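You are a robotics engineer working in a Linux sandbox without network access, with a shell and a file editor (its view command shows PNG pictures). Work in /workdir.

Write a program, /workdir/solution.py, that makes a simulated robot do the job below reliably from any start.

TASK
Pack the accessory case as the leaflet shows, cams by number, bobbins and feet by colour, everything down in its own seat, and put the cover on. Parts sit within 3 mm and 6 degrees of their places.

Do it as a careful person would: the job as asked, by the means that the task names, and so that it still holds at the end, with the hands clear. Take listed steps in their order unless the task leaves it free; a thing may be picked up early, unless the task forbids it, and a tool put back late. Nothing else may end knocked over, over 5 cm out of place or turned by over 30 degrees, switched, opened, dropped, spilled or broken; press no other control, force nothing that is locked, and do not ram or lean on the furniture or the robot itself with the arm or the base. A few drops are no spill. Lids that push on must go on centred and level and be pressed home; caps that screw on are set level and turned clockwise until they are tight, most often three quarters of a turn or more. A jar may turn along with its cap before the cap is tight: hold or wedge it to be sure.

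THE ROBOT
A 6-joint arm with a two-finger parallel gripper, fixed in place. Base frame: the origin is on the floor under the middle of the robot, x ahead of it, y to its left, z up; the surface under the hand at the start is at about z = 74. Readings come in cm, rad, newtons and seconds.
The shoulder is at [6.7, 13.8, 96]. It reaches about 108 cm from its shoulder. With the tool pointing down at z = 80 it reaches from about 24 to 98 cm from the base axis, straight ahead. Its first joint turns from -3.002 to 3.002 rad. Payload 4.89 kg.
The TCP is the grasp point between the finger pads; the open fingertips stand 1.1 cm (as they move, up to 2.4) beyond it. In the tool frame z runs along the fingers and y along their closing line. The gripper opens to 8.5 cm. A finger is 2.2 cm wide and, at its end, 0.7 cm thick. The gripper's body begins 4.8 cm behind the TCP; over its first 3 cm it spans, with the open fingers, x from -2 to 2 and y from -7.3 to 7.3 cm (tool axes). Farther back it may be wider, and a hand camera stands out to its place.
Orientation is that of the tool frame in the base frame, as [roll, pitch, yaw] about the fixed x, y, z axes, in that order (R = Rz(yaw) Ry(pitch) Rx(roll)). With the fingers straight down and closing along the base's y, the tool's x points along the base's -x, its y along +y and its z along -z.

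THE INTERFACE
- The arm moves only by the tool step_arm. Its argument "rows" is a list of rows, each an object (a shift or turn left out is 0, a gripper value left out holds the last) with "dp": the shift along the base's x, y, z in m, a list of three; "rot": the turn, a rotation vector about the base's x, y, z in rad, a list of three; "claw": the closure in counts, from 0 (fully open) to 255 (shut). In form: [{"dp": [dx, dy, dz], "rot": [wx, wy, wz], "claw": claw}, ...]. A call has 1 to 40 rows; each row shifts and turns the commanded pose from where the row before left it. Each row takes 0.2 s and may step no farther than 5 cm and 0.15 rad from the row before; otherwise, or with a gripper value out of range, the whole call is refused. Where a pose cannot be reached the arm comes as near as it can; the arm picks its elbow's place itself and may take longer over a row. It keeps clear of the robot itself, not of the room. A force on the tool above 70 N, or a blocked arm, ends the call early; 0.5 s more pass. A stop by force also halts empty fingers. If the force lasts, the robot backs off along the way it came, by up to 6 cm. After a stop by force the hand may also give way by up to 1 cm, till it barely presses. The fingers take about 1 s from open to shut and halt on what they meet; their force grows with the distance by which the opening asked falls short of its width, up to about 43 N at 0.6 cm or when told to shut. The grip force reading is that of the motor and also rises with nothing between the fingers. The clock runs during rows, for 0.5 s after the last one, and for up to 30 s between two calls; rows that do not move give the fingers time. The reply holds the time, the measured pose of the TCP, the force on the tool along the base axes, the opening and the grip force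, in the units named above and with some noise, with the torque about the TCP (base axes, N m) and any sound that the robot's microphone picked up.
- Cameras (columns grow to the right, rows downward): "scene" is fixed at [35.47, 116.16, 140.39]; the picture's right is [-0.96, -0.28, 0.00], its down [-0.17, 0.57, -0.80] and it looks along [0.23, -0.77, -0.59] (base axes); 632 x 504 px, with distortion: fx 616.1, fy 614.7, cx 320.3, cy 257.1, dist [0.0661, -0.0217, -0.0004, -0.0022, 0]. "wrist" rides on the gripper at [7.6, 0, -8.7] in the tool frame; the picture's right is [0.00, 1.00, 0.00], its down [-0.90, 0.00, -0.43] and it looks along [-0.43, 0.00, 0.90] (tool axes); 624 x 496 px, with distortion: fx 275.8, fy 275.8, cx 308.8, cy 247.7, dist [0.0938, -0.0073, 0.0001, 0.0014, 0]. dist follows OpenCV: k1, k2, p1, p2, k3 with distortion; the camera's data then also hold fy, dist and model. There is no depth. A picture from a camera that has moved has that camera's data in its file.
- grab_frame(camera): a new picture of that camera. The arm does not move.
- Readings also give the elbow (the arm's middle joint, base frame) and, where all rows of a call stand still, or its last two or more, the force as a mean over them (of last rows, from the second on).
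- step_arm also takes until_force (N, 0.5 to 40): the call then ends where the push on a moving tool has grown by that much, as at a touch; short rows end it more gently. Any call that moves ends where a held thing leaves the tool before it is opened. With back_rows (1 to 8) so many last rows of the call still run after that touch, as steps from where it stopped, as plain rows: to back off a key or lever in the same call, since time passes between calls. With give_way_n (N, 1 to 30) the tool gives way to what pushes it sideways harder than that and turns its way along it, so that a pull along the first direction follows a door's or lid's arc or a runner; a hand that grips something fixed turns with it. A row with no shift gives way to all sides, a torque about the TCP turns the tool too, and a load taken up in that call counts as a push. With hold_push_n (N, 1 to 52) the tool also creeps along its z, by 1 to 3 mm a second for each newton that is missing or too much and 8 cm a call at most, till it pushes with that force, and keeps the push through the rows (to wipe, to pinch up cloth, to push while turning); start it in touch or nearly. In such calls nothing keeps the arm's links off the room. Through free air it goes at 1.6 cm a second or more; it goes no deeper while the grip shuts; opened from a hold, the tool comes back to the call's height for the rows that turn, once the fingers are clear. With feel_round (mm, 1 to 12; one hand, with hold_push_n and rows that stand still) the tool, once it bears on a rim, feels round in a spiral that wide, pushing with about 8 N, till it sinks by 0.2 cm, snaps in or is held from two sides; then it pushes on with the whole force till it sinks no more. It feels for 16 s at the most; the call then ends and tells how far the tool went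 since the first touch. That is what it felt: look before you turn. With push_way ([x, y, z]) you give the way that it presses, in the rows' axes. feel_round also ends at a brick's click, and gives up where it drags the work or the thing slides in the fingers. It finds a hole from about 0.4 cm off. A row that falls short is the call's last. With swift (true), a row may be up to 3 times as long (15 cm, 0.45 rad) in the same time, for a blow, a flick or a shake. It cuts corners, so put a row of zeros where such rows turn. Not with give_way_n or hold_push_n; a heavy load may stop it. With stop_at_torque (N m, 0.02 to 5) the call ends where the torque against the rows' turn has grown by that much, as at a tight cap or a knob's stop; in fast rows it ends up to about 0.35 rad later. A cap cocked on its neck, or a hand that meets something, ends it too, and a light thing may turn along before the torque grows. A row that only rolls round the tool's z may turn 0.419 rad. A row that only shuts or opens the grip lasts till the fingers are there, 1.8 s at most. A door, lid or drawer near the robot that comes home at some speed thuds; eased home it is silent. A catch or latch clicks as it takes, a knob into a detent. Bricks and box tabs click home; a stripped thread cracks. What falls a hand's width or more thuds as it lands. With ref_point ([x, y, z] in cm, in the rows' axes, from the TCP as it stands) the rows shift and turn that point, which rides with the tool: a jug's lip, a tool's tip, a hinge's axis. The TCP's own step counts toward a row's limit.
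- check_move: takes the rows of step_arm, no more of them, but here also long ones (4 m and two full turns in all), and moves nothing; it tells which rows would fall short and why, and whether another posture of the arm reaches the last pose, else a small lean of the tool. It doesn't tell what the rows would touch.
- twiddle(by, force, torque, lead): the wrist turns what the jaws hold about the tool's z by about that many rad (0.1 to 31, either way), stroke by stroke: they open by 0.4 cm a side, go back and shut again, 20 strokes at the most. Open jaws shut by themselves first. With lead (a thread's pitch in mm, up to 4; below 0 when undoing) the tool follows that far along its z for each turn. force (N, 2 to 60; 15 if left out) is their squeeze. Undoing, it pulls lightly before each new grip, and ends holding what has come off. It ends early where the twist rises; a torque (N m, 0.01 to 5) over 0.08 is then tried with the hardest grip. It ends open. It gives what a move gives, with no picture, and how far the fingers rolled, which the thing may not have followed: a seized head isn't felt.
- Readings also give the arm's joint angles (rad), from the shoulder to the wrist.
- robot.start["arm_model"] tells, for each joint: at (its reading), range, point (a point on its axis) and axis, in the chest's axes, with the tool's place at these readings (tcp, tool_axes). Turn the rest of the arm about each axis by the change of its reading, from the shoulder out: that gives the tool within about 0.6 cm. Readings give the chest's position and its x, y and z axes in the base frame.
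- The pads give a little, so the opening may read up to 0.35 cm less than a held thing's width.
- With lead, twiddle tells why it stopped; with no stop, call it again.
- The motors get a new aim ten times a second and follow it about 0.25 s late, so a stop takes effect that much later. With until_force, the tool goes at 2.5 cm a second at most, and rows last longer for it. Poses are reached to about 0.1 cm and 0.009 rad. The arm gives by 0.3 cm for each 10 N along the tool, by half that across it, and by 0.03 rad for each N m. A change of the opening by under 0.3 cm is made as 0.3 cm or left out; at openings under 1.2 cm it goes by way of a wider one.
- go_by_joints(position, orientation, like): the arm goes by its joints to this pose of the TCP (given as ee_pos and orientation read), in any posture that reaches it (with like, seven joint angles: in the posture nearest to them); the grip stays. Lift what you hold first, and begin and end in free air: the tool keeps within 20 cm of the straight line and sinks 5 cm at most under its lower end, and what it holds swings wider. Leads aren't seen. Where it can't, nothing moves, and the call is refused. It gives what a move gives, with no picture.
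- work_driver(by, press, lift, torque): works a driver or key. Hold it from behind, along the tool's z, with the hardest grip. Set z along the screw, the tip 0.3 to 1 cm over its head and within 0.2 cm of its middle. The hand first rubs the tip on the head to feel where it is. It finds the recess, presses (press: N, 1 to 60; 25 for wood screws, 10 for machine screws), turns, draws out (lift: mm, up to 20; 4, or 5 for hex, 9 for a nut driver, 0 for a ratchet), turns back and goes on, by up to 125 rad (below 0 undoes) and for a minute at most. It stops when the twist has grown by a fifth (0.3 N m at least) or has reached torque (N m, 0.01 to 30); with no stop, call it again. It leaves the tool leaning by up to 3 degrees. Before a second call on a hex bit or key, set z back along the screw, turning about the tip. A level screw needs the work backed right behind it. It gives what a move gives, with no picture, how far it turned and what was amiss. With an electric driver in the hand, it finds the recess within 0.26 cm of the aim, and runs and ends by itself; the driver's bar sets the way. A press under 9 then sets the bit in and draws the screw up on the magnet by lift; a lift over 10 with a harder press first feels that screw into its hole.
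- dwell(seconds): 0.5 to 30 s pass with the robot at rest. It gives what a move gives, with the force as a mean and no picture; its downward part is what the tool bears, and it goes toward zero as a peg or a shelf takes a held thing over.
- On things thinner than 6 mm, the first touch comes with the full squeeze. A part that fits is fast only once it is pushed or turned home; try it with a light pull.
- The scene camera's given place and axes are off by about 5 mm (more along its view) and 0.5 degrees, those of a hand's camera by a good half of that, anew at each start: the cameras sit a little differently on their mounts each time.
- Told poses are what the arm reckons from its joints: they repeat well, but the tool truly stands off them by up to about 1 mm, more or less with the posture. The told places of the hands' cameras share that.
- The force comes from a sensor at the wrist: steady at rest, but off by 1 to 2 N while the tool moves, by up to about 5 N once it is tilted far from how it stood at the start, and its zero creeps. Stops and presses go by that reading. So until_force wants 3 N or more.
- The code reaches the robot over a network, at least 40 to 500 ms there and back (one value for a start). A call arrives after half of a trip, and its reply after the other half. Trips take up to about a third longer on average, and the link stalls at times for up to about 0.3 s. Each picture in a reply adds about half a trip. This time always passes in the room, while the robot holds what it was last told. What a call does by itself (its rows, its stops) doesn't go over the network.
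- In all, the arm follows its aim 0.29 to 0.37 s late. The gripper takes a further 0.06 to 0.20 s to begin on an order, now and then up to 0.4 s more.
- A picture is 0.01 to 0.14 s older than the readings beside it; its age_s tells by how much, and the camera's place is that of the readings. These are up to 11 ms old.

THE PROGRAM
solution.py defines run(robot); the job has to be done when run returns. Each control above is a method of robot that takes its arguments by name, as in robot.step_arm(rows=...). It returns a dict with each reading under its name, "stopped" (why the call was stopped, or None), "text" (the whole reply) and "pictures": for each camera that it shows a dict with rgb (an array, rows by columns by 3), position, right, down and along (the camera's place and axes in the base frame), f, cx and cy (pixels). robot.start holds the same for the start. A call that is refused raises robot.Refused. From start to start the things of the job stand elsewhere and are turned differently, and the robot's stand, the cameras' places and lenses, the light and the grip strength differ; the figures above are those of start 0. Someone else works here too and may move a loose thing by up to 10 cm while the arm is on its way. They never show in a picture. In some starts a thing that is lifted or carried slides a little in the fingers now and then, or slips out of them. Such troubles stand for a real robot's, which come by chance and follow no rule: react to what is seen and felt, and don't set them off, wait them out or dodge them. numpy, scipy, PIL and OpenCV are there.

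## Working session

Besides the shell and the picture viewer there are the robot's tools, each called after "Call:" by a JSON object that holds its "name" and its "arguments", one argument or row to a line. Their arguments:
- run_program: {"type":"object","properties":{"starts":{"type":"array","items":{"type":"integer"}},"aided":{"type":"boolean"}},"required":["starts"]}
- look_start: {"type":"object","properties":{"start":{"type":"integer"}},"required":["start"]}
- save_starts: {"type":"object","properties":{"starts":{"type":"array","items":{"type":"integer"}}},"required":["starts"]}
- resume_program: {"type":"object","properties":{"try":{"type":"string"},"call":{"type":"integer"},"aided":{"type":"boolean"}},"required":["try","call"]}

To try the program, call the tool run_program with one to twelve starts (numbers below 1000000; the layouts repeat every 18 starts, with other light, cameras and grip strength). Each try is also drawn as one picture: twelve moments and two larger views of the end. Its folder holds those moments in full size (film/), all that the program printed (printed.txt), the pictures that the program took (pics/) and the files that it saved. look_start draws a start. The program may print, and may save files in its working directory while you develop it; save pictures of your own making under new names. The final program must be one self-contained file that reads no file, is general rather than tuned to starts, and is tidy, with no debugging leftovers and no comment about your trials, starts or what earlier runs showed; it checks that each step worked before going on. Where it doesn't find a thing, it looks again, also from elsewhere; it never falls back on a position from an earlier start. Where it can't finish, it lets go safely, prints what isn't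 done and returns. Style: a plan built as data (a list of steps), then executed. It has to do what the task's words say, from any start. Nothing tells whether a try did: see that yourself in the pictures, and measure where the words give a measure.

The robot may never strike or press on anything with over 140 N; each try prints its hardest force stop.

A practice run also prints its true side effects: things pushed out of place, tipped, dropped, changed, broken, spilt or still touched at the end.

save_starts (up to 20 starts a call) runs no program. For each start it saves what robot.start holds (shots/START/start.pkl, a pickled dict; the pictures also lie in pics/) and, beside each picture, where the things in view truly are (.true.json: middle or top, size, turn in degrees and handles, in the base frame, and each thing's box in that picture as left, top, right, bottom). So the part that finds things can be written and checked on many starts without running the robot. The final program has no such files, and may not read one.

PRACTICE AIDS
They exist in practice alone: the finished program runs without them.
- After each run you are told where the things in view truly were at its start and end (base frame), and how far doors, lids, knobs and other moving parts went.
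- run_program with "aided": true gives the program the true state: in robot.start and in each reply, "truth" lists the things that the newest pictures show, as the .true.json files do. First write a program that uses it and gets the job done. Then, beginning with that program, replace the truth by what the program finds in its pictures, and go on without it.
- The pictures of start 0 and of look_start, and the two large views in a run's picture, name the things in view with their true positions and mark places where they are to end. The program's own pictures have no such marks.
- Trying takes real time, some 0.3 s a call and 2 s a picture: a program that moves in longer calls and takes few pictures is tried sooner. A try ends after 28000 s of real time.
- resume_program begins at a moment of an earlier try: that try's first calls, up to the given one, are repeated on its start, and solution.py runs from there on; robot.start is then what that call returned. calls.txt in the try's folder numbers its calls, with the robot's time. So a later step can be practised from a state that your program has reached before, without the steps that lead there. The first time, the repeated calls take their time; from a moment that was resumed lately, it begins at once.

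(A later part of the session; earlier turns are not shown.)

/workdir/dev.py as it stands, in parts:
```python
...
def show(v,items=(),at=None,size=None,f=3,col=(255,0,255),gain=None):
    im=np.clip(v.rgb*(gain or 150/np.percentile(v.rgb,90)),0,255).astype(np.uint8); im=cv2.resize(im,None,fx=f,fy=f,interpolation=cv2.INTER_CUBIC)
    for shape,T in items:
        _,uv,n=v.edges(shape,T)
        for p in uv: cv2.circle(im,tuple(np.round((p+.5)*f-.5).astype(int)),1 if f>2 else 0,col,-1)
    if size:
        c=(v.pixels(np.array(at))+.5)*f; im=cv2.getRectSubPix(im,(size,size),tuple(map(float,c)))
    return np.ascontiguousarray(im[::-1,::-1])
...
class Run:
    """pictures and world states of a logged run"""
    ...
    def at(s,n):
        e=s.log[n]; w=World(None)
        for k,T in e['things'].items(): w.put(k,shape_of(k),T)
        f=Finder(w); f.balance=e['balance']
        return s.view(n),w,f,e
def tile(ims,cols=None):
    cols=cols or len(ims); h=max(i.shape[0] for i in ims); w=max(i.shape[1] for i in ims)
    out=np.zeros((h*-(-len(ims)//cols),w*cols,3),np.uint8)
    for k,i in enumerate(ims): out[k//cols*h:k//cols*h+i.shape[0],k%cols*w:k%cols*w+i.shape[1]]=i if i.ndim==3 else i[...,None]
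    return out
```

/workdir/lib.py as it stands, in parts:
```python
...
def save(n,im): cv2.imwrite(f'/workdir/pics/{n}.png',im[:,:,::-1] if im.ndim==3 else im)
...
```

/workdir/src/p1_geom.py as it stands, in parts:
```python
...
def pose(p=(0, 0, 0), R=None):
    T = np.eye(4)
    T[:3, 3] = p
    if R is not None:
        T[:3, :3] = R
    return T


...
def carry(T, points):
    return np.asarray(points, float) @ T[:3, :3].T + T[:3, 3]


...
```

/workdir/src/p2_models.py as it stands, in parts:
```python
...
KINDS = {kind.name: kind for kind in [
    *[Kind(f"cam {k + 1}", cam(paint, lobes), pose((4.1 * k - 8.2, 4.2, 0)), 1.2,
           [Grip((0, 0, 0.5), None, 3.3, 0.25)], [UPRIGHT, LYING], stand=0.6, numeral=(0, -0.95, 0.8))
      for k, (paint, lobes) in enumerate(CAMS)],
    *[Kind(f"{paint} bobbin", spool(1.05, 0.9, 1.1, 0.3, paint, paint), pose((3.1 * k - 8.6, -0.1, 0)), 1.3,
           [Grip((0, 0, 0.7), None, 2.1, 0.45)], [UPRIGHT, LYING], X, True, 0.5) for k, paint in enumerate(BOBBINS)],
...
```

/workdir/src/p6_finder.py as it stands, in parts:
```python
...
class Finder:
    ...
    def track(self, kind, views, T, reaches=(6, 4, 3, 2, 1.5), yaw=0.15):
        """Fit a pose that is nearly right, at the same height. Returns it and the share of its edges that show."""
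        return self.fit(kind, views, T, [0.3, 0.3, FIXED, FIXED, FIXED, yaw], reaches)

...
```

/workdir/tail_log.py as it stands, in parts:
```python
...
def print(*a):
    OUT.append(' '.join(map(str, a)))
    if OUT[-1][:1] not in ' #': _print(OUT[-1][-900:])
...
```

```bash
cd /workdir && for s in 5 12; do sed -n '/# close/,$p' runs/016_start$s/trace.txt | head -40; done; sed -n '/# close/,$p' runs/016_start2/trace.txt | head -60
```

```text
# close  t41 [22]
    plan cover onto tray open 3.00 grip [0.   0.   1.28] lean 15/15 skew 0 [22 0.2s]
    track cover 0.81 moved [-0.   -0.05] 0.2 [25 0.0s]
    fingers asked 0.60 gap 1.59 force 23 F [ 0.4  0.7 -0.1] [28 0.0s]
    track cover 0.73 moved [0.02 0.02] -0.0 [29 0.0s]
    big tray 0.73 n540 moved [-0.    0.01  0.  ] -0.15 [32]
    follow_load  still 0.78 free 0.81 n239 [ 0.   -0.   -0.03  0.   -0.    0.  ] [34 0.2s]
    feel stop 0.27 short, F [ 0.2  0.  -1.6] M [-0.17 -0.09 -0.09] [43 0.0s]
    lower short 0.02 miss [0.05 0.1 ] F [ 0.2  0.  -1.6] [43 0.0s]
    feel stop 1.30 short, F [-0.3 -0.5 -1.3] M [ 0.09 -0.15 -0.05] [44 0.0s]
    big cover 0.57 n852 moved [-0.31  0.09  0.  ] -1.35 [52]
    big cover 0.83 n832 moved [-0.43  0.02 -0.68] -1.45 [52]
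    big cover 0.83 n832 moved [-0.02  0.06  0.01] 0.13 [52]
    big cover 0.82 n854 moved [ 0.07  0.02 -2.68] -1.45 [52]
    find_cover [64.41 39.   80.77] yaw 90.2 tilt 0 [52 2.0s]
seated True
calls 52 pics 17 cpu 31
# close  t86 [26]
    plan cover onto tray open 3.00 grip [0.   0.   1.28] lean 30/30 skew 0 [26 0.3s]
    track cover 0.65 moved [0.06 0.14] 0.4 [29 0.0s]
    fingers asked 0.60 gap 1.60 force 34 F [-1.7  0.2  0.4] [32 0.0s]
    track cover 0.53 moved [-0.05  0.01] 0.0 [33 0.0s]
    big tray 0.77 n174 moved [0.1  0.13 0.  ] 0.15 [36]
    follow_load SLID still 0.16 free 0.86 n228 [-0.07 -0.02  0.54 -0.   -0.01 -0.  ] [38 0.2s]
    feel stop 0.25 short, F [-0.4  0.  -1.3] M [0.   0.03 0.1 ] [47 0.0s]
    lower short -0.00 miss [-0.    0.04] F [-0.4  0.  -1.3] [47 0.0s]
    feel stop 1.29 short, F [-0.2 -0.1 -1. ] M [ 0.03 -0.07  0.  ] [48 0.0s]
    big cover 0.57 n822 moved [-0.36 -0.02  0.  ] -1.12 [56]
    big cover 0.74 n822 moved [-0.44 -0.09 -0.64] -1.36 [56]
    big cover 0.74 n822 moved [ 0.04 -0.06  0.05] -0.06 [56]
    big cover 0.72 n823 moved [ 0.07 -0.09 -2.57] -1.34 [56]
    find_cover [79.49 24.08 80.79] yaw 90.3 tilt 1 [56 2.0s]
seated True
calls 56 pics 19 cpu 38
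# close  t45 [22]
    plan cover onto tray open 3.00 grip [0.   0.   1.28] lean 0/0 skew 0 [22 0.0s]
    track cover 0.89 moved [ 0.05 -0.02] -0.0 [25 0.0s]
    fingers asked 0.60 gap 1.60 force 29 F [0.  0.4 1. ] [28 0.0s]
    track cover 0.82 moved [ 0.02 -0.02] -0.0 [29 0.0s]
    big tray 0.68 n879 moved [ 0.02  0.06 -0.  ] -0.04 [32]
    follow_load  still 0.75 free 0.76 n251 [-0.   -0.02 -0.01 -0.   -0.   -0.  ] [34 0.2s]
    lower short -0.01 miss [-0.03 -0.01] F [-1.5 -0.3  2.6] [40 0.0s]
    big cover 0.54 n852 moved [-0.71  0.05  0.  ] -1.40 [49]
    big cover 0.68 n828 moved [ 0.23 -0.03 -0.74] -1.46 [49]
    big cover 0.68 n828 moved [ 0.63 -0.02 -0.05] -0.03 [49]
    big cover 0.68 n828 moved [ 0.72 -0.03 -2.73] -1.45 [49]
    find_cover [59.84 29.03 80.67] yaw 90.2 tilt 4 [49 2.0s]
    plan cover onto board open 3.00 grip [0.   0.   1.28] lean 4/0 skew 0 [49 0.0s]
    track cover 0.49 moved [ 0.01 -0.03] -0.3 [52 0.0s]
    fingers asked 0.60 gap 1.65 force 28 F [0.7 1.5 3.6] [55 0.0s]
    track cover 0.45 moved [-0.01  0.05] 0.0 [56 0.0s]
    feel stop 0.31 short, F [ 0.   0.3 -3.6] M [-0.03 -0.02  0.01] [62 0.0s]
    big cover 0.73 n818 moved [-0.1  0.1  0. ] -1.97 [70]
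    find_cover [64.32 54.63 79.93] yaw -2.0 tilt 0 [70 0.6s]
# check_parts  t182 [70]
    big tray 0.73 n3565 moved [0.11 0.   0.  ] -0.01 [76]
# pack cam 1 t196 [76]
    plan cam 1 onto tray open 4.70 grip [0.   0.   2.04] lean 0/0 skew 0 [76 0.1s]
    track cam 1 0.86 moved [-0.01 -0.01] -0.1 [79 0.0s]
    fingers asked 2.30 gap 3.33 force 27 F [0.7 0.8 0.4] [82 0.0s]
    track cam 1 0.83 moved [ 0.01 -0.02] 0.0 [83 0.0s]
    follow_load  still 0.76 free 0.77 n102 [-0.01 -0.   -0.    0.    0.01  0.  ] [86 0.1s]
    big tray 0.73 n831 moved [0.05 0.01 0.  ] -0.06 [86]
    lower short -0.01 miss [0.02 0.01] F [0.1 0.7 2.7] [93 0.0s]
    big tray 0.75 n816 moved [-0.04 -0.01 -0.  ] 0.02 [97]
    track cam 1 0.80 moved [0.04 0.01] 0.1 [97 0.0s]
# pack cam 2 t236 [97]
    plan cam 2 onto tray open 4.70 grip [0.   0.   2.04] lean 0/0 skew 0 [97 0.2s]
    track cam 2 0.77 moved [-0.07 -0.03] -0.4 [100 0.0s]
    fingers asked 2.30 gap 3.28 force 27 F [0.  0.5 0.9] [103 0.0s]
    track cam 2 0.71 moved [0.03 0.01] -0.0 [104 0.0s]
    follow_load  still 0.61 free 0.65 n118 [-0.01 -0.02  0.   -0.    0.04 -0.  ] [107 0.1s]
    big tray 0.78 n807 moved [ 0.03 -0.02  0.  ] 0.01 [107]
    lower short 0.02 miss [-0.06  0.02] F [-0.5 -0.2  5. ] [112 0.0s]
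    big tray 0.78 n828 moved [-0.01  0.02 -0.  ] -0.03 [116]
    track cam 2 0.70 moved [-0.01 -0.04] 0.3 [116 0.0s]
# pack cam 3 t273 [116]
    plan cam 3 onto tray open 4.70 grip [0.   0.   2.04] lean 0/0 skew 0 [116 0.1s]
    track cam 3 0.70 moved [0.05 0.02] -0.3 [119 0.0s]
    fingers asked 2.30 gap 3.28 force 28 F [0.  0.3 0.7] [122 0.0s]
    track cam 3 0.65 moved [ 0.02 -0.02] 0.0 [123 0.0s]
    follow_load  still 0.70 free 0.75 n90 [-0.01 -0.01 -0.01 -0.    0.04 -0.  ] [126 0.1s]
    big tray 0.75 n986 moved [-0.01 -0.01 -0.  ] 0.04 [126]
    lower short -0.01 miss [-0.05  0.01] F [0.2 0.1 2.8] [131 0.0s]
    big tray 0.77 n1007 moved [-0.01 -0.01  0.  ] -0.00 [135]
    track cam 3 0.73 moved [-0.01 -0.06] 0.2 [135 0.0s]
# pack cam 4 t310 [135]
    plan cam 4 onto tray open 4.70 grip [0.   0.   2.04] lean 0/0 skew 0 [135 0.1s]
    track cam 4 0.58 moved [-0.01 -0.04] 0.8 [138 0.0s]
    fingers asked 2.30 gap 3.28 force 28 F [-0.1  0.4  0.5] [141 0.0s]
    track cam 4 0.64 moved [0.02 0.  ] 0.0 [142 0.0s]
    follow_load  still 0.66 free 0.73 n98 [-0.   -0.02 -0.01 -0.    0.04 -0.  ] [145 0.1s]
    big tray 0.74 n1039 moved [ 0.01 -0.   -0.  ] -0.00 [145]
    lower short 0.00 miss [-0.    0.04] F [-0.8  0.   4.1] [150 0.0s]
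```

View /workdir/runs/016_start5/film.png

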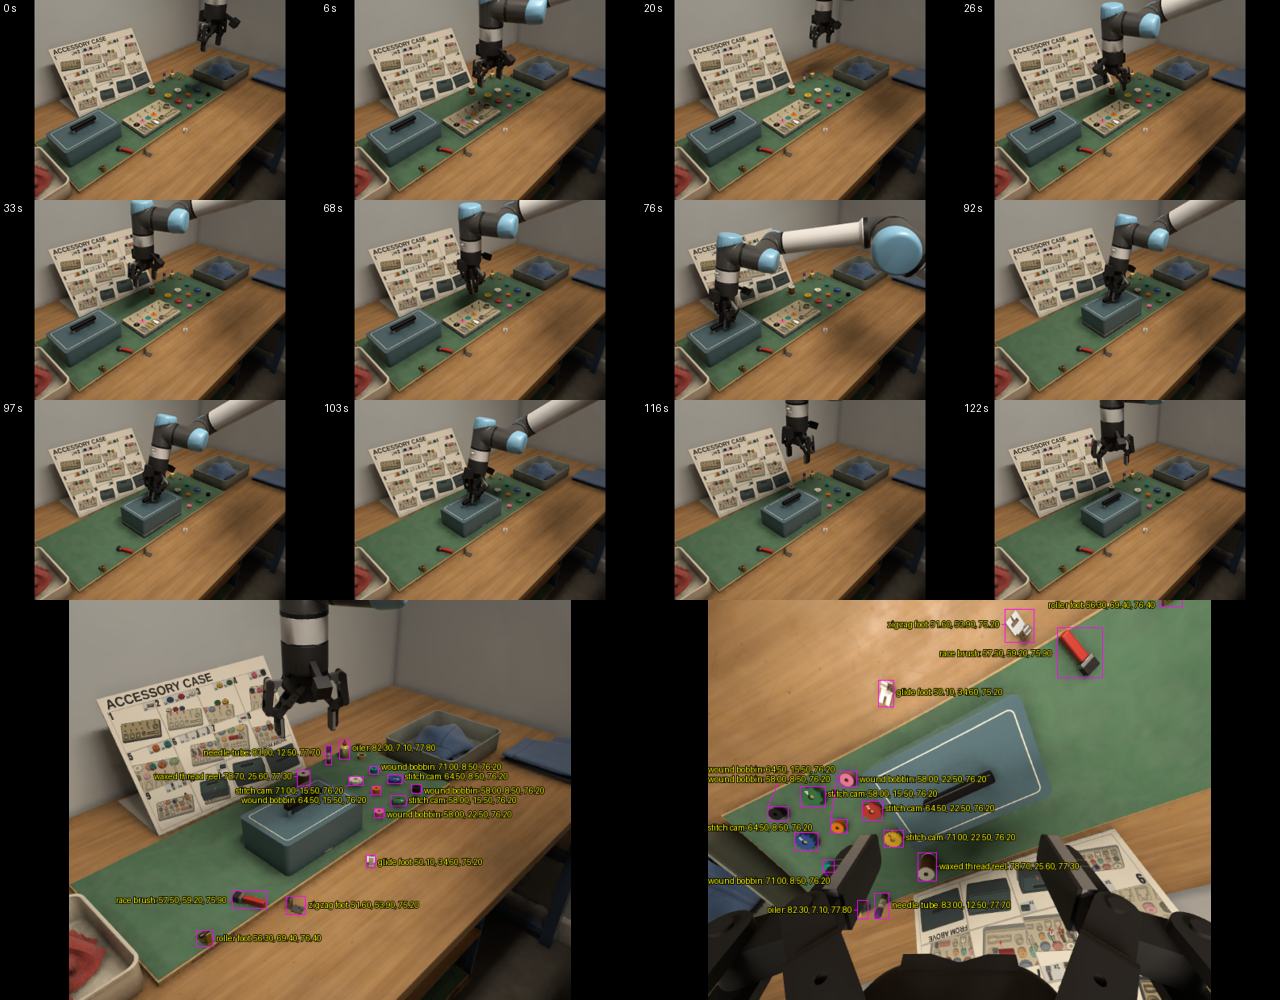

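```bash
cd /workdir && grep -E 'call (3[3-9]|4[0-7]) ' runs/016_start5/steps.txt; echo; grep -E 'call (3[3-9]|4[0-9]) ' runs/016_start12/steps.txt; echo;  grep -E 'call (3[3-9]|4[0-7]|6[0-4]) ' runs/016_start2/steps.txt
```

```text
      call 33 9 {} t87 [64.4  38.36 91.43] F [-0.5 -0.2 -3.8] M [-0.02 -0.07 -0.06] gap 1.59 23.7 None 
      call 35 2 {} t88 [64.39 38.37 91.43] F [-0.4  0.1 -3.8] M [-0.06 -0.06 -0.05] gap 1.59 23.7 None 
      call 36 13 {'until_force': 6} t92 [64.34 38.36 87.01] F [ 0.1 -0.1 -3.5] M [-0.03  0.01 -0.02] gap 1.59 23.6 None 
      call 37 2 {} t93 [64.34 38.37 87.  ] F [-0.4 -0.2 -3.7] M [-0.02 -0.05 -0.03] gap 1.59 24.1 None 
      call 38 3 {} t94 [64.41 38.44 87.01] F [-0.2  0.6 -4. ] M [-0.11 -0.03 -0.03] gap 1.59 23.9 None 
      call 39 3 {} t96 [64.42 38.46 87.01] F [-0.5  0.5 -3.5] M [-0.12 -0.07 -0.06] gap 1.59 24.0 None 
      call 40 1 {} t97 [64.42 38.46 87.01] F [-0.3  0.4 -4. ] M [-0.08 -0.05 -0.05] gap 1.59 23.8 None 
      call 41 2 {} t98 [64.5  38.69 87.08] F [-0.3  0.1 -4.1] M [-0.05 -0.03 -0.05] gap 1.59 23.7 None 
      call 42 3 {} t100 [64.38 38.62 87.06] F [ 0.3  0.5 -3.4] M [-0.11  0.04 -0.02] gap 1.59 23.8 None 
      call 43 10 {'until_force': 7} t102 [64.46 38.61 85.95] F [ 0.2  0.  -1.6] M [-0.17 -0.09 -0.09] gap 1.59 24.4 stopped in row 10: the force on the tool changed by as much as was asked; the commanded pose now lies on the row's line, as far along as the tool got 
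      call 44 11 {'until_force': 22} t105 [64.47 38.6  85.95] F [-0.3 -0.5 -1.3] M [ 0.09 -0.15 -0.05] gap 1.59 23.9 stopped in row 11: the force on the tool changed by as much as was asked; the commanded pose now lies on the row's line, as far along as the tool got 
      call 45 1 {} t107 [64.47 38.6  85.86] F [-0.1  0.6  0.7] M [-0.11 -0.02 -0.02] gap 2.16 0.0 None 
      call 46 8 {'until_force': 12} t110 [64.42 38.59 87.4 ] F [-0.5  0.5 -0.1] M [-0.07 -0.07 -0.05] gap 2.16 0.2 None 
      call 47 2 {} t111 [64.44 38.59 88.78] F [0.1 0.8 0. ] M [-0.12  0.02 -0.03] gap 2.16 0.2 None 

      call 34 6 {'until_force': 12} t108 [86.61 50.14 86.17] F [ 0.1  0.8 -4.1] M [-0.16  0.02  0.05] gap 1.6 33.4 None 
      call 35 17 {} t112 [59.69 23.54 91.53] F [ 0.3  0.6 -4.2] M [-0.14  0.04  0.08] gap 1.6 33.4 None 
      call 37 9 {} t115 [79.72 23.67 91.52] F [-0.6  0.3 -4.5] M [-0.09 -0.06  0.02] gap 1.6 33.7 None 
      call 39 2 {} t117 [79.67 23.62 91.51] F [-0.4  0.3 -4.2] M [-0.11 -0.04  0.03] gap 1.6 33.6 None 
      call 40 12 {'until_force': 6} t121 [79.69 23.63 87.58] F [-0.6  0.4 -3.9] M [-0.12 -0.07  0.  ] gap 1.6 33.8 None 
      call 41 2 {} t122 [79.69 23.62 87.59] F [-0.6  0.4 -4.1] M [-0.11 -0.07  0.  ] gap 1.6 33.5 None 
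      call 42 3 {} t124 [79.61 23.6  87.58] F [ 0.1  0.5 -3.8] M [-0.15  0.01  0.06] gap 1.6 33.7 None 
      call 43 1 {} t125 [79.61 23.6  87.58] F [ 0.3  0.6 -3.8] M [-0.16  0.05  0.09] gap 1.6 33.8 None 
      call 44 2 {} t126 [79.37 23.54 87.56] F [-0.3  0.5 -4.4] M [-0.09 -0.03  0.03] gap 1.6 34.2 None 
      call 45 3 {} t128 [79.46 23.59 87.6 ] F [ 0.2  0.  -4.1] M [-0.07  0.03  0.05] gap 1.6 33.7 None 
      call 46 3 {} t130 [79.52 23.63 87.59] F [ 0.   0.5 -4.3] M [-0.11 -0.01  0.04] gap 1.6 33.8 None 
      call 47 10 {'until_force': 7} t133 [79.51 23.63 86.44] F [-0.4  0.  -1.3] M [0.   0.03 0.1 ] gap 1.6 34.2 stopped in row 10: the force on the tool changed by as much as was asked; the commanded pose now lies on the row's line, as far along as the tool got 
      call 48 11 {'until_force': 22} t136 [79.5  23.62 86.43] F [-0.2 -0.1 -1. ] M [ 0.03 -0.07  0.  ] gap 1.6 34.4 stopped in row 11: the force on the tool changed by as much as was asked; the commanded pose now lies on the row's line, as far along as the tool got 
      call 49 1 {} t138 [79.53 23.63 86.39] F [-0.2  0.1  0.4] M [-0.1  -0.02  0.02] gap 2.16 0.1 None 

      call 33 9 {} t93 [59.38 29.09 91.75] F [ 0.3  0.3 -4.1] M [-0.04  0.04  0.02] gap 1.6 28.3 None 
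      call 35 2 {} t94 [59.39 29.1  91.71] F [ 0.3  0.5 -3.9] M [-0.08  0.03  0.02] gap 1.6 28.7 None 
      call 36 13 {'until_force': 6} t98 [59.43 29.14 87.29] F [ 0.1  0.2 -3.4] M [-0.04  0.02  0.01] gap 1.6 28.8 None 
      call 37 2 {} t99 [59.44 29.14 87.31] F [-0.2  0.4 -3.6] M [-0.06 -0.03  0.02] gap 1.6 28.5 None 
      call 38 3 {} t101 [59.44 29.14 87.28] F [-0.1 -0.1 -3.9] M [ 0.01 -0.03  0.02] gap 1.6 28.3 None 
      call 39 3 {} t102 [59.57 29.15 87.28] F [-0.1  0.1 -3.8] M [-0.01 -0.01  0.01] gap 1.6 28.5 None 
      call 40 10 {'until_force': 7} t105 [59.52 29.16 86.13] F [-1.5 -0.3  2.6] M [-0.03 -0.01 -0.03] gap 1.6 28.3 None 
      call 41 11 {'until_force': 22} t108 [59.53 29.19 85.53] F [-5.1 -0.9 19.4] M [ 0.    0.16 -0.07] gap 1.57 28.4 None 
      call 42 1 {} t110 [59.54 29.19 85.54] F [0.2 0.2 0.5] M [-0.04  0.01  0.02] gap 2.13 0.0 None 
      call 43 8 {'until_force': 12} t113 [59.54 29.18 86.08] F [-0.3  0.4 -0.7] M [-0.06 -0.05  0.03] gap 2.13 0.0 None 
      call 44 3 {} t114 [59.57 29.19 88.91] F [-0.2  0.3 -0.1] M [-0.08 -0.04  0.  ] gap 2.13 0.2 None 
      call 45 35 {} t122 [ 59.23  25.62 102.27] F [ 0.1 -0.3  0.2] M [0.05 0.02 0.01] gap 2.13 0.2 None 
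      call 46 1 {} t124 [ 59.22  25.62 102.27] F [ 0.  -0.2  0.2] M [0.04 0.   0.01] gap 8.51 0.1 None 
      call 60 1 {} t158 [64.1  54.8  91.91] F [-0.2 -0.1 -4. ] M [ 0.03 -0.03  0.03] gap 1.6 26.7 None 
      call 61 2 {} t160 [64.26 54.69 91.87] F [-0.1 -0.2 -4.5] M [ 0.03 -0.01  0.02] gap 1.6 26.6 None 
      call 62 18 {'until_force': 4} t164 [64.32 54.65 85.38] F [ 0.   0.3 -3.6] M [-0.03 -0.02  0.01] gap 1.6 26.8 stopped in row 18: the force on the tool changed by as much as was asked; the commanded pose now lies on the row's line, as far along as the tool got 
      call 63 1 {} t166 [64.32 54.66 85.38] F [-0.1  0.2  0. ] M [-0.02 -0.01  0.  ] gap 2.13 0.0 None 
      call 64 8 {'until_force': 12} t169 [64.3  54.65 86.86] F [ 0.1  0.2 -0.4] M [-0.01  0.01  0.  ] gap 2.13 0.0 None 
```

```bash
cd /workdir && sed -n '/# pack cam 5/,$p' runs/016_start2/trace.txt | grep -v 'big tray 0.[678]' | cut -c1-150 | head -170
```

```text
# pack cam 5 t345 [154]
    plan cam 5 onto tray open 4.70 grip [0.   0.   2.04] lean 0/0 skew 0 [154 0.6s]
    track cam 5 0.81 moved [-0.03 -0.04] -0.0 [157 0.0s]
    fingers asked 2.30 gap 3.33 force 28 F [0.1 0.  0.3] [160 0.0s]
    track cam 5 0.78 moved [0.03 0.  ] -0.0 [161 0.0s]
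    follow_load  still 0.68 free 0.71 n104 [-0.    0.    0.02  0.    0.01 -0.  ] [164 0.1s]
    lower short -0.02 miss [-0.05  0.01] F [-0.4  0.6  4. ] [168 0.0s]
    track cam 5 0.77 moved [-0.03 -0.04] 0.2 [172 0.0s]
# pack black bobbin t379 [172]
    plan black bobbin onto tray open 3.50 grip [0.   0.   1.91] lean 0/0 skew 0 [172 0.1s]
    track black bobbin 0.83 moved [ 0.01 -0.04] 0.0 [175 0.0s]
    fingers asked 1.10 gap 2.07 force 28 F [-0.2  1.2  0.7] [178 0.0s]
    track black bobbin 0.76 moved [ 0.03 -0.02] 0.0 [179 0.0s]
    follow_load  still 0.70 free 0.76 n52 [-0.    0.01  0.01 -0.   -0.05 -0.  ] [182 0.1s]
    lower short 0.02 miss [-0.02 -0.03] F [-0.7  0.3  2.8] [186 0.0s]
    track black bobbin 0.46 moved [-0.05 -0.07] 0.0 [190 0.0s]
# pack pink bobbin t416 [190]
    plan pink bobbin onto tray open 3.50 grip [0.   0.   1.91] lean 0/0 skew 0 [190 0.8s]
    track pink bobbin 0.86 moved [-0.03  0.01] -0.0 [193 0.0s]
    fingers asked 1.10 gap 2.07 force 27 F [-0.2  0.4  0.6] [196 0.0s]
    track pink bobbin 0.77 moved [ 0.02 -0.01] 0.0 [197 0.0s]
    follow_load  still 0.80 free 0.80 n52 [-0.   -0.01 -0.    0.   -0.    0.  ] [200 0.1s]
    lower short -0.02 miss [-0.01  0.07] F [-0.2  0.4  3.3] [206 0.0s]
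    track pink bobbin 0.73 moved [ 0.04 -0.04] 0.0 [210 0.0s]
# pack teal bobbin t456 [210]
    plan teal bobbin onto tray open 3.50 grip [0.   0.   1.91] lean 0/0 skew 0 [210 0.3s]
    track teal bobbin 0.68 moved [0.03 0.01] 0.0 [213 0.0s]
    fingers asked 1.10 gap 2.07 force 28 F [0.1 0.3 0.4] [216 0.0s]
    track teal bobbin 0.69 moved [0.   0.03] 0.0 [217 0.0s]
    follow_load  still 0.83 free 0.83 n49 [-0.   -0.01  0.01  0.    0.    0.  ] [220 0.1s]
    lower short 0.02 miss [-0.02  0.06] F [-0.3  0.2  3.6] [224 0.0s]
    track teal bobbin 0.76 moved [ 0.05 -0.05] 0.0 [228 0.0s]
# pack orange bobbin t492 [228]
    plan orange bobbin onto tray open 3.50 grip [0.   0.   1.91] lean 0/0 skew 0 [228 0.1s]
    track orange bobbin 0.80 moved [0.05 0.01] -0.0 [231 0.0s]
    fingers asked 1.10 gap 2.07 force 28 F [-0.2  0.4  0.9] [234 0.0s]
    track orange bobbin 0.69 moved [0.01 0.01] -0.0 [235 0.0s]
    follow_load  still 0.83 free 0.84 n51 [-0.   -0.    0.01 -0.    0.01  0.  ] [238 0.1s]
    lower short -0.02 miss [-0.03  0.06] F [-0.7  0.1  5.6] [242 0.0s]
    track orange bobbin 0.74 moved [ 0.03 -0.05] 0.0 [246 0.0s]
# pack grey foot t528 [246]
    plan grey foot onto tray open 2.30 grip [0.   0.   1.58] lean 0/0 skew 0 [246 0.0s]
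    track grey foot 0.72 moved [0.05 0.02] -0.4 [249 0.0s]
    fingers asked -0.10 gap 0.87 force 31 F [0.4 0.9 0.6] [252 0.0s]
    track grey foot 0.61 moved [0.01 0.04] -0.0 [253 0.0s]
    follow_load  still 0.57 free 0.66 n106 [-0.    0.01 -0.05 -0.   -0.07  0.  ] [256 0.1s]
    lower short -0.00 miss [-0.    0.04] F [-1.2  0.4  4.9] [262 0.0s]
    track grey foot 0.58 moved [0.03 0.1 ] -1.1 [266 0.0s]
# pack brass foot t568 [266]
    plan brass foot onto tray open 2.30 grip [0.   0.   1.88] lean 0/0 skew 0 [266 0.1s]
    track brass foot 0.63 moved [-0.07  0.09] -1.7 [269 0.0s]
    fingers asked -0.10 gap 0.92 force 31 F [0.  0.6 1. ] [272 0.0s]
    track brass foot 0.67 moved [ 0.   -0.05] 0.0 [273 0.0s]
    follow_load  still 0.70 free 0.75 n118 [-0.01 -0.01 -0.01  0.    0.06 -0.  ] [276 0.1s]
    lower short 0.01 miss [-0.01  0.02] F [-0.9  0.4  5.2] [282 0.0s]
    track brass foot 0.45 moved [-0.01  0.09] -0.7 [286 0.0s]
# pack white foot t606 [286]
    plan white foot onto tray open 2.30 grip [0.   0.   1.58] lean 0/0 skew 0 [286 0.0s]
    track white foot 0.88 moved [0.05 0.04] 1.3 [289 0.0s]
    fingers asked -0.10 gap 0.87 force 30 F [0.1 0.3 0.9] [292 0.0s]
    track white foot 0.72 moved [-0.02 -0.02] 0.0 [293 0.0s]
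    follow_load  still 0.61 free 0.62 n89 [ 0.    0.01  0.01 -0.    0.01  0.  ] [296 0.1s]
    lower short -0.02 miss [0.02 0.  ] F [-0.3 -0.2  3.4] [303 0.0s]
    track white foot 0.77 moved [ 0.04 -0.  ] 0.4 [307 0.0s]
# pack brush t647 [307]
    plan brush onto tray open 2.40 grip [0.   0.   2.33] lean 0/0 skew 0 [307 0.0s]
    track brush 0.72 moved [-0.02  0.03] 1.0 [310 0.0s]
    fingers asked 0.00 gap 1.01 force 30 F [0.2 0.3 0.9] [313 0.0s]
    track brush 0.71 moved [ 0.01 -0.04] -0.0 [314 0.0s]
    follow_load  still 0.60 free 0.70 n129 [-0.01 -0.01 -0.12  0.   -0.07 -0.  ] [317 0.1s]
    feel stop 0.68 short, F [0.3 0.5 1. ] M [-0.08  0.04  0.04] [323 0.0s]
    lower short 0.43 miss [ 0.01 -0.02] F [0.3 0.5 1. ] [323 0.0s]
    follow_load  still 0.67 free 0.66 n128 [-0.01  0.01 -0.02 -0.    0.02  0.  ] [325 0.1s]
    lower short 0.01 miss [-0.03  0.02] F [-0.4  0.2  5. ] [329 0.0s]
    track brush 0.66 moved [-0.09 -0.03] 0.0 [333 0.0s]
# pack reel t695 [333]
    plan reel onto tray open 4.40 grip [0.   0.   1.51] lean 0/0 skew 0 [333 0.1s]
    track reel 0.78 moved [ 0.05 -0.01] -0.0 [336 0.0s]
    fingers asked 2.00 gap 2.97 force 27 F [0.8 0.1 0.9] [339 0.0s]
    track reel 0.67 moved [0.02 0.02] 0.0 [340 0.0s]
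    follow_load  still 0.69 free 0.71 n129 [ 0.    0.    0.01  0.   -0.01  0.  ] [343 0.1s]
    lower short -0.03 miss [-0.01  0.04] F [-0.1  0.3  4.3] [347 0.0s]
    track reel 0.65 moved [ 0.05 -0.1 ] -0.0 [351 0.0s]
# pack needle tube t730 [351]
    plan needle tube onto tray open 2.88 grip [0.   0.   1.58] lean 0/0 skew 0 [351 0.1s]
    track needle tube 0.59 moved [-0.05 -0.03] 0.0 [354 0.0s]
    fingers asked 0.98 gap 1.43 force 18 F [0.2 0.5 0.8] [357 0.0s]
    track needle tube 0.65 moved [ 0.04 -0.01] 0.0 [358 0.0s]
    follow_load  still 0.63 free 0.68 n102 [ 0.    0.01 -0.02 -0.   -0.02 -0.  ] [361 0.1s]
    lower short -0.00 miss [-0.02 -0.  ] F [-0.2  1.   5.3] [365 0.0s]
    track needle tube 0.66 moved [ 0.03 -0.04] 0.0 [369 0.0s]
# pack oiler t766 [369]
    plan oiler onto tray open 3.80 grip [0.   0.   1.65] lean 0/0 skew 0 [369 0.1s]
    track oiler 0.74 moved [0.01 0.01] -0.0 [372 0.0s]
    fingers asked 1.95 gap 2.35 force 20 F [0.3 0.4 0.5] [375 0.0s]
    track oiler 0.62 moved [ 0.02 -0.  ] 0.0 [376 0.0s]
    follow_load  still 0.58 free 0.60 n133 [-0.   -0.    0.06  0.    0.02 -0.  ] [379 0.1s]
    feel stop 1.13 short, F [ 0.4  1.6 -0.3] M [0.05 0.12 0.02] [383 0.0s]
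    lower short 0.88 miss [0.   0.08] F [ 0.4  1.6 -0.3] [383 0.0s]
    follow_load  still 0.66 free 0.67 n131 [-0.   -0.   -0.03  0.   -0.01  0.  ] [385 0.1s]
    feel stop 1.13 short, F [ 0.4  1.3 -0.4] M [0.01 0.1  0.02] [390 0.0s]
    lower short 0.88 miss [-0.02  0.05] F [ 0.4  1.3 -0.4] [390 0.0s]
    follow_load  still 0.67 free 0.67 n131 [-0.    0.   -0.03  0.   -0.01  0.  ] [392 0.1s]
    feel stop 1.35 short, F [0.  1.  0.8] M [-0.02  0.03  0.02] [397 0.0s]
    lower short 1.10 miss [0.03 0.01] F [0.  1.  0.8] [397 0.0s]
    follow_load  still 0.67 free 0.68 n132 [-0.    0.   -0.02  0.   -0.01  0.  ] [399 0.1s]
    feel stop 0.23 short, F [0.7 0.  0.9] M [0.02 0.08 0.03] [404 0.0s]
    lower short -0.02 miss [-0.04  0.02] F [0.7 0.  0.9] [404 0.0s]
    track oiler 0.61 moved [0.02 0.05] 0.0 [408 0.0s]
    gauge cam 1 0.80 off [-0.04  0.08 -0.05] [0.54 0.91 0.13] [415 0.1s]
    gauge cam 2 0.77 off [ 0.06 -0.01 -0.07] [-2.17 -1.06  0.35] [415 0.1s]
    gauge cam 3 0.73 off [ 0.07 -0.02 -0.03] [-0.5  -0.4   0.23] [415 0.1s]
    gauge cam 4 0.73 off [ 0.05  0.01 -0.01] [-1.44 -0.54  0.85] [415 0.1s]
    gauge cam 5 0.73 off [ 0.05 -0.05  0.04] [-0.22 -0.86 -0.15] [415 0.1s]
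    gauge black bobbin 0.57 off [ 0.18 -0.24 -0.17] [-13.31  -1.17  59.79] [415 0.1s]
    search black bobbin 0.26 [59.55 37.78 76.94] yaw -0.0 tilt 0  [419 0.5s]
    search black bobbin 0.25 [59.83 37.35 76.67] yaw 77.8 tilt 65 anyhow [419 0.6s]
    inspect black bobbin [59.35 37.48 77.2 ] False [419 1.2s]
    search black bobbin 0.18 [59.41 37.41 76.28] yaw 0.0 tilt 0  [439 0.5s]
    search black bobbin 0.30 [59.7  37.72 76.64] yaw 132.4 tilt 16 anyhow [439 0.6s]
    inspect black bobbin [59.41 37.02 76.76] False [439 1.3s]
    gauge pink bobbin 0.75 off [ 0.04  0.02 -0.02] [ -0.77   2.33 164.98] [455 0.1s]
    gauge teal bobbin 0.62 off [ 0.02  0.   -0.03] [-1.72  2.34 89.99] [455 0.1s]
    gauge orange bobbin 0.65 off [ 0.08  0.   -0.  ] [-2.28 -0.27 90.  ] [455 0.1s]
    gauge grey foot 0.65 off [-0.02  0.02 -0.04] [-0.14 -0.81 -0.21] [455 0.1s]
    gauge brass foot 0.64 off [-0.11 -0.12  0.13] [-2.45  4.09  0.35] [455 0.1s]
    gauge white foot 0.70 off [0.   0.02 0.03] [0.08 0.35 0.05] [455 0.1s]
    gauge brush 0.67 off [-0.02 -0.08  0.03] [3.84 1.68 0.25] [455 0.1s]
    gauge reel 0.73 off [0.18 0.15 0.08] [ 0.31 -2.43 89.99] [455 0.1s]
    gauge needle tube 0.63 off [-0.    0.03 -0.  ] [ 0.66  0.29 90.01] [455 0.1s]
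    gauge oiler 0.71 off [-0.02 -0.    0.04] [ 0.01 -0.25 90.01] [455 0.1s]
# pack black bobbin t930 [455]
    search black bobbin 0.22 [59.76 37.4  76.28] yaw -0.0 tilt 0  [459 0.5s]
    search black bobbin 0.37 [59.38 37.51 77.15] yaw -67.3 tilt 14 anyhow [459 0.6s]
    inspect black bobbin [59.35 37.48 77.2 ] False [459 1.2s]
    search black bobbin 0.20 [59.48 37.73 76.46] yaw 168.2 tilt 90  [479 0.5s]
    search black bobbin 0.31 [59.52 37.74 77.16] yaw 134.6 tilt 14 anyhow [479 0.6s]
    inspect black bobbin [59.4  36.71 76.28] False [479 2.7s]
    gauge cam 1 0.81 off [-0.03  0.07 -0.05] [0.43 0.86 0.15] [503 0.1s]
    gauge cam 2 0.78 off [ 0.06 -0.   -0.09] [-2.44 -0.61  0.32] [503 0.1s]
    gauge cam 3 0.73 off [ 0.08 -0.02 -0.05] [-0.29 -0.73  0.07] [503 0.1s]
    gauge cam 4 0.70 off [ 0.05  0.03 -0.04] [-1.94 -1.17  0.53] [503 0.1s]
    gauge cam 5 0.73 off [ 0.05 -0.02 -0.01] [-0.11 -0.94 -0.05] [503 0.1s]
    gauge pink bobbin 0.72 off [ 0.03  0.02 -0.03] [  0.04   2.26 164.99] [503 0.1s]
    gauge teal bobbin 0.64 off [ 0.01  0.02 -0.05] [-0.88  2.53 90.  ] [503 0.1s]
    gauge orange bobbin 0.66 off [ 0.06  0.   -0.03] [-1.41  1.25 90.  ] [503 0.1s]
    gauge grey foot 0.65 off [-0.02  0.03 -0.01] [ 0.44 -0.42  0.2 ] [503 0.1s]
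    gauge brass foot 0.64 off [-0.07 -0.13  0.09] [-2.86  1.75 -0.97] [503 0.1s]
    gauge white foot 0.70 off [-0.01  0.02  0.  ] [-0.01  0.16 -0.2 ] [503 0.1s]
    gauge brush 0.68 off [-0.01 -0.09 -0.04] [3.25 1.4  0.18] [503 0.1s]
    gauge reel 0.74 off [0.15 0.18 0.01] [ 0.73 -2.2  89.98] [503 0.1s]
    gauge needle tube 0.64 off [ 0.07  0.01 -0.04] [-0.36 -0.03 90.01] [503 0.1s]
    gauge oiler 0.72 off [ 0.01  0.03 -0.01] [-0.01 -0.54 90.01] [503 0.1s]
Traceback (most recent call last):
  File "solution.py", line 2014, in spied
    try: job(SPY)
         ~~~^^^^^
  File "solution.py", line 2020, in job
    p = Packer(robot); p.find_case(); p.find_parts(); p.close(); print('seated', p.in_seat(KINDS['cover']))
                                                      ~~~~~~~^^
  File "solution.py", line 1977, in g
    print(show(self, a)); return f(self, *a, **k)
                                 ~^^^^^^^^^^^^^^^
  File "solution.py", line 1937, in close
    self.check_parts()
    ~~~~~~~~~~~~~~~~^^
  File "solution.py", line 1977, in g
    print(show(self, a)); return f(self, *a, **k)
                                 ~^^^^^^^^^^^^^^^
  File "solution.py", line 1926, in check_parts
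```

```bash
cd /workdir && cat > t_cov.py <<'E'
from dev import *
ims=[]
for name,ns in (('016_start2',(47,49)),('016_start5',(50,52)),('016_start12',(54,56))):
    r=Run(name); print([n for n in r.log if 44<n<60])
    for n in ns:
        v,w,f,e=r.at(n); T=w.pose('cover')
        ims.append(show(v,[(KINDS['cover'].shape,T)],carry(T,[0,0,4]),640,2))
lib.save('cov',tile([ims[i] for i in (0,2,4,1,3,5)],3))
E
python t_cov.py
```

```text
[47, 49, 52, 56]
[50, 52]
[54, 56]
```

View /workdir/pics/cov.png

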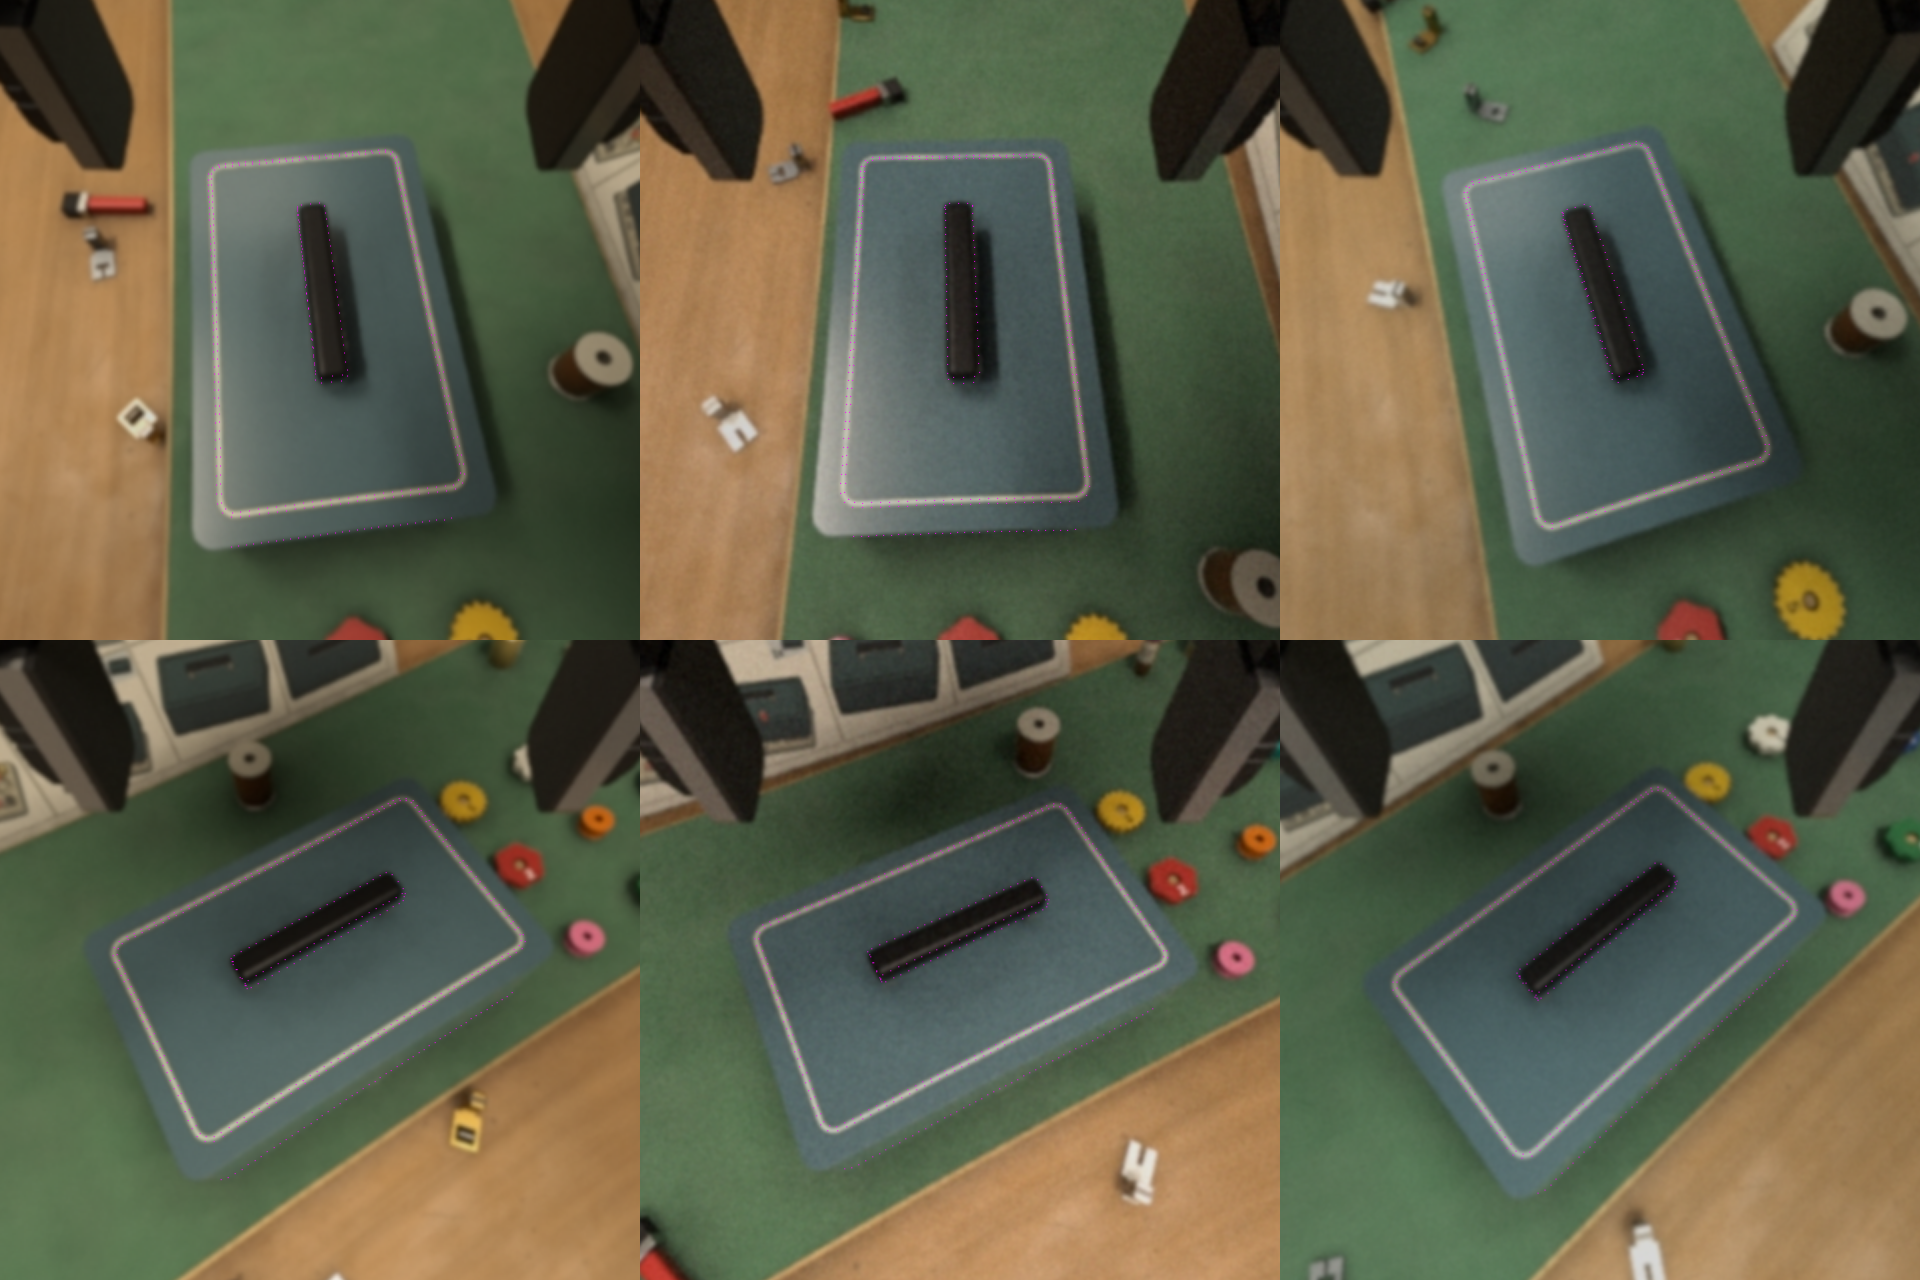

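```bash
cd /workdir && cat > t_blk.py <<'E'
from dev import *
r=Run('016_start2'); print([n for n in r.log if 405<n<425])
k=KINDS['black bobbin']
ims=[];vs=[]
for n in (190,411,413,415,417,419):
    if n not in r.log: continue
    v,w,f,e=r.at(n); T=w.pose('tray')@k.seat
    ims.append((show(v,[],carry(T,[0,0,.5]),300,6,gain=2.5),show(v,[(k.shape,T)],carry(T,[0,0,.5]),300,6,gain=2.5))); vs.append(v)
    print(n,f.track(k,[v],T,(2,1.5))[1],f.track(k,[v],T,(4,3,2,1.5))[1])
lib.save('blk',tile([a for a,b in ims]+[b for a,b in ims],len(ims)))
E
python t_blk.py
```

```text
[408, 411, 413, 415, 417, 419, 421, 423]
190 0.44206648373654417 0.45162115047805335
411 0.5098883593454507 0.5091602623005118
413 0.46330628468659774 0.47128794235473254
415 0.550503370572768 0.5467532110514921
417 0.44387495946195693 0.44382758344661744
419 0.5718267354624895 0.570242828437699
```

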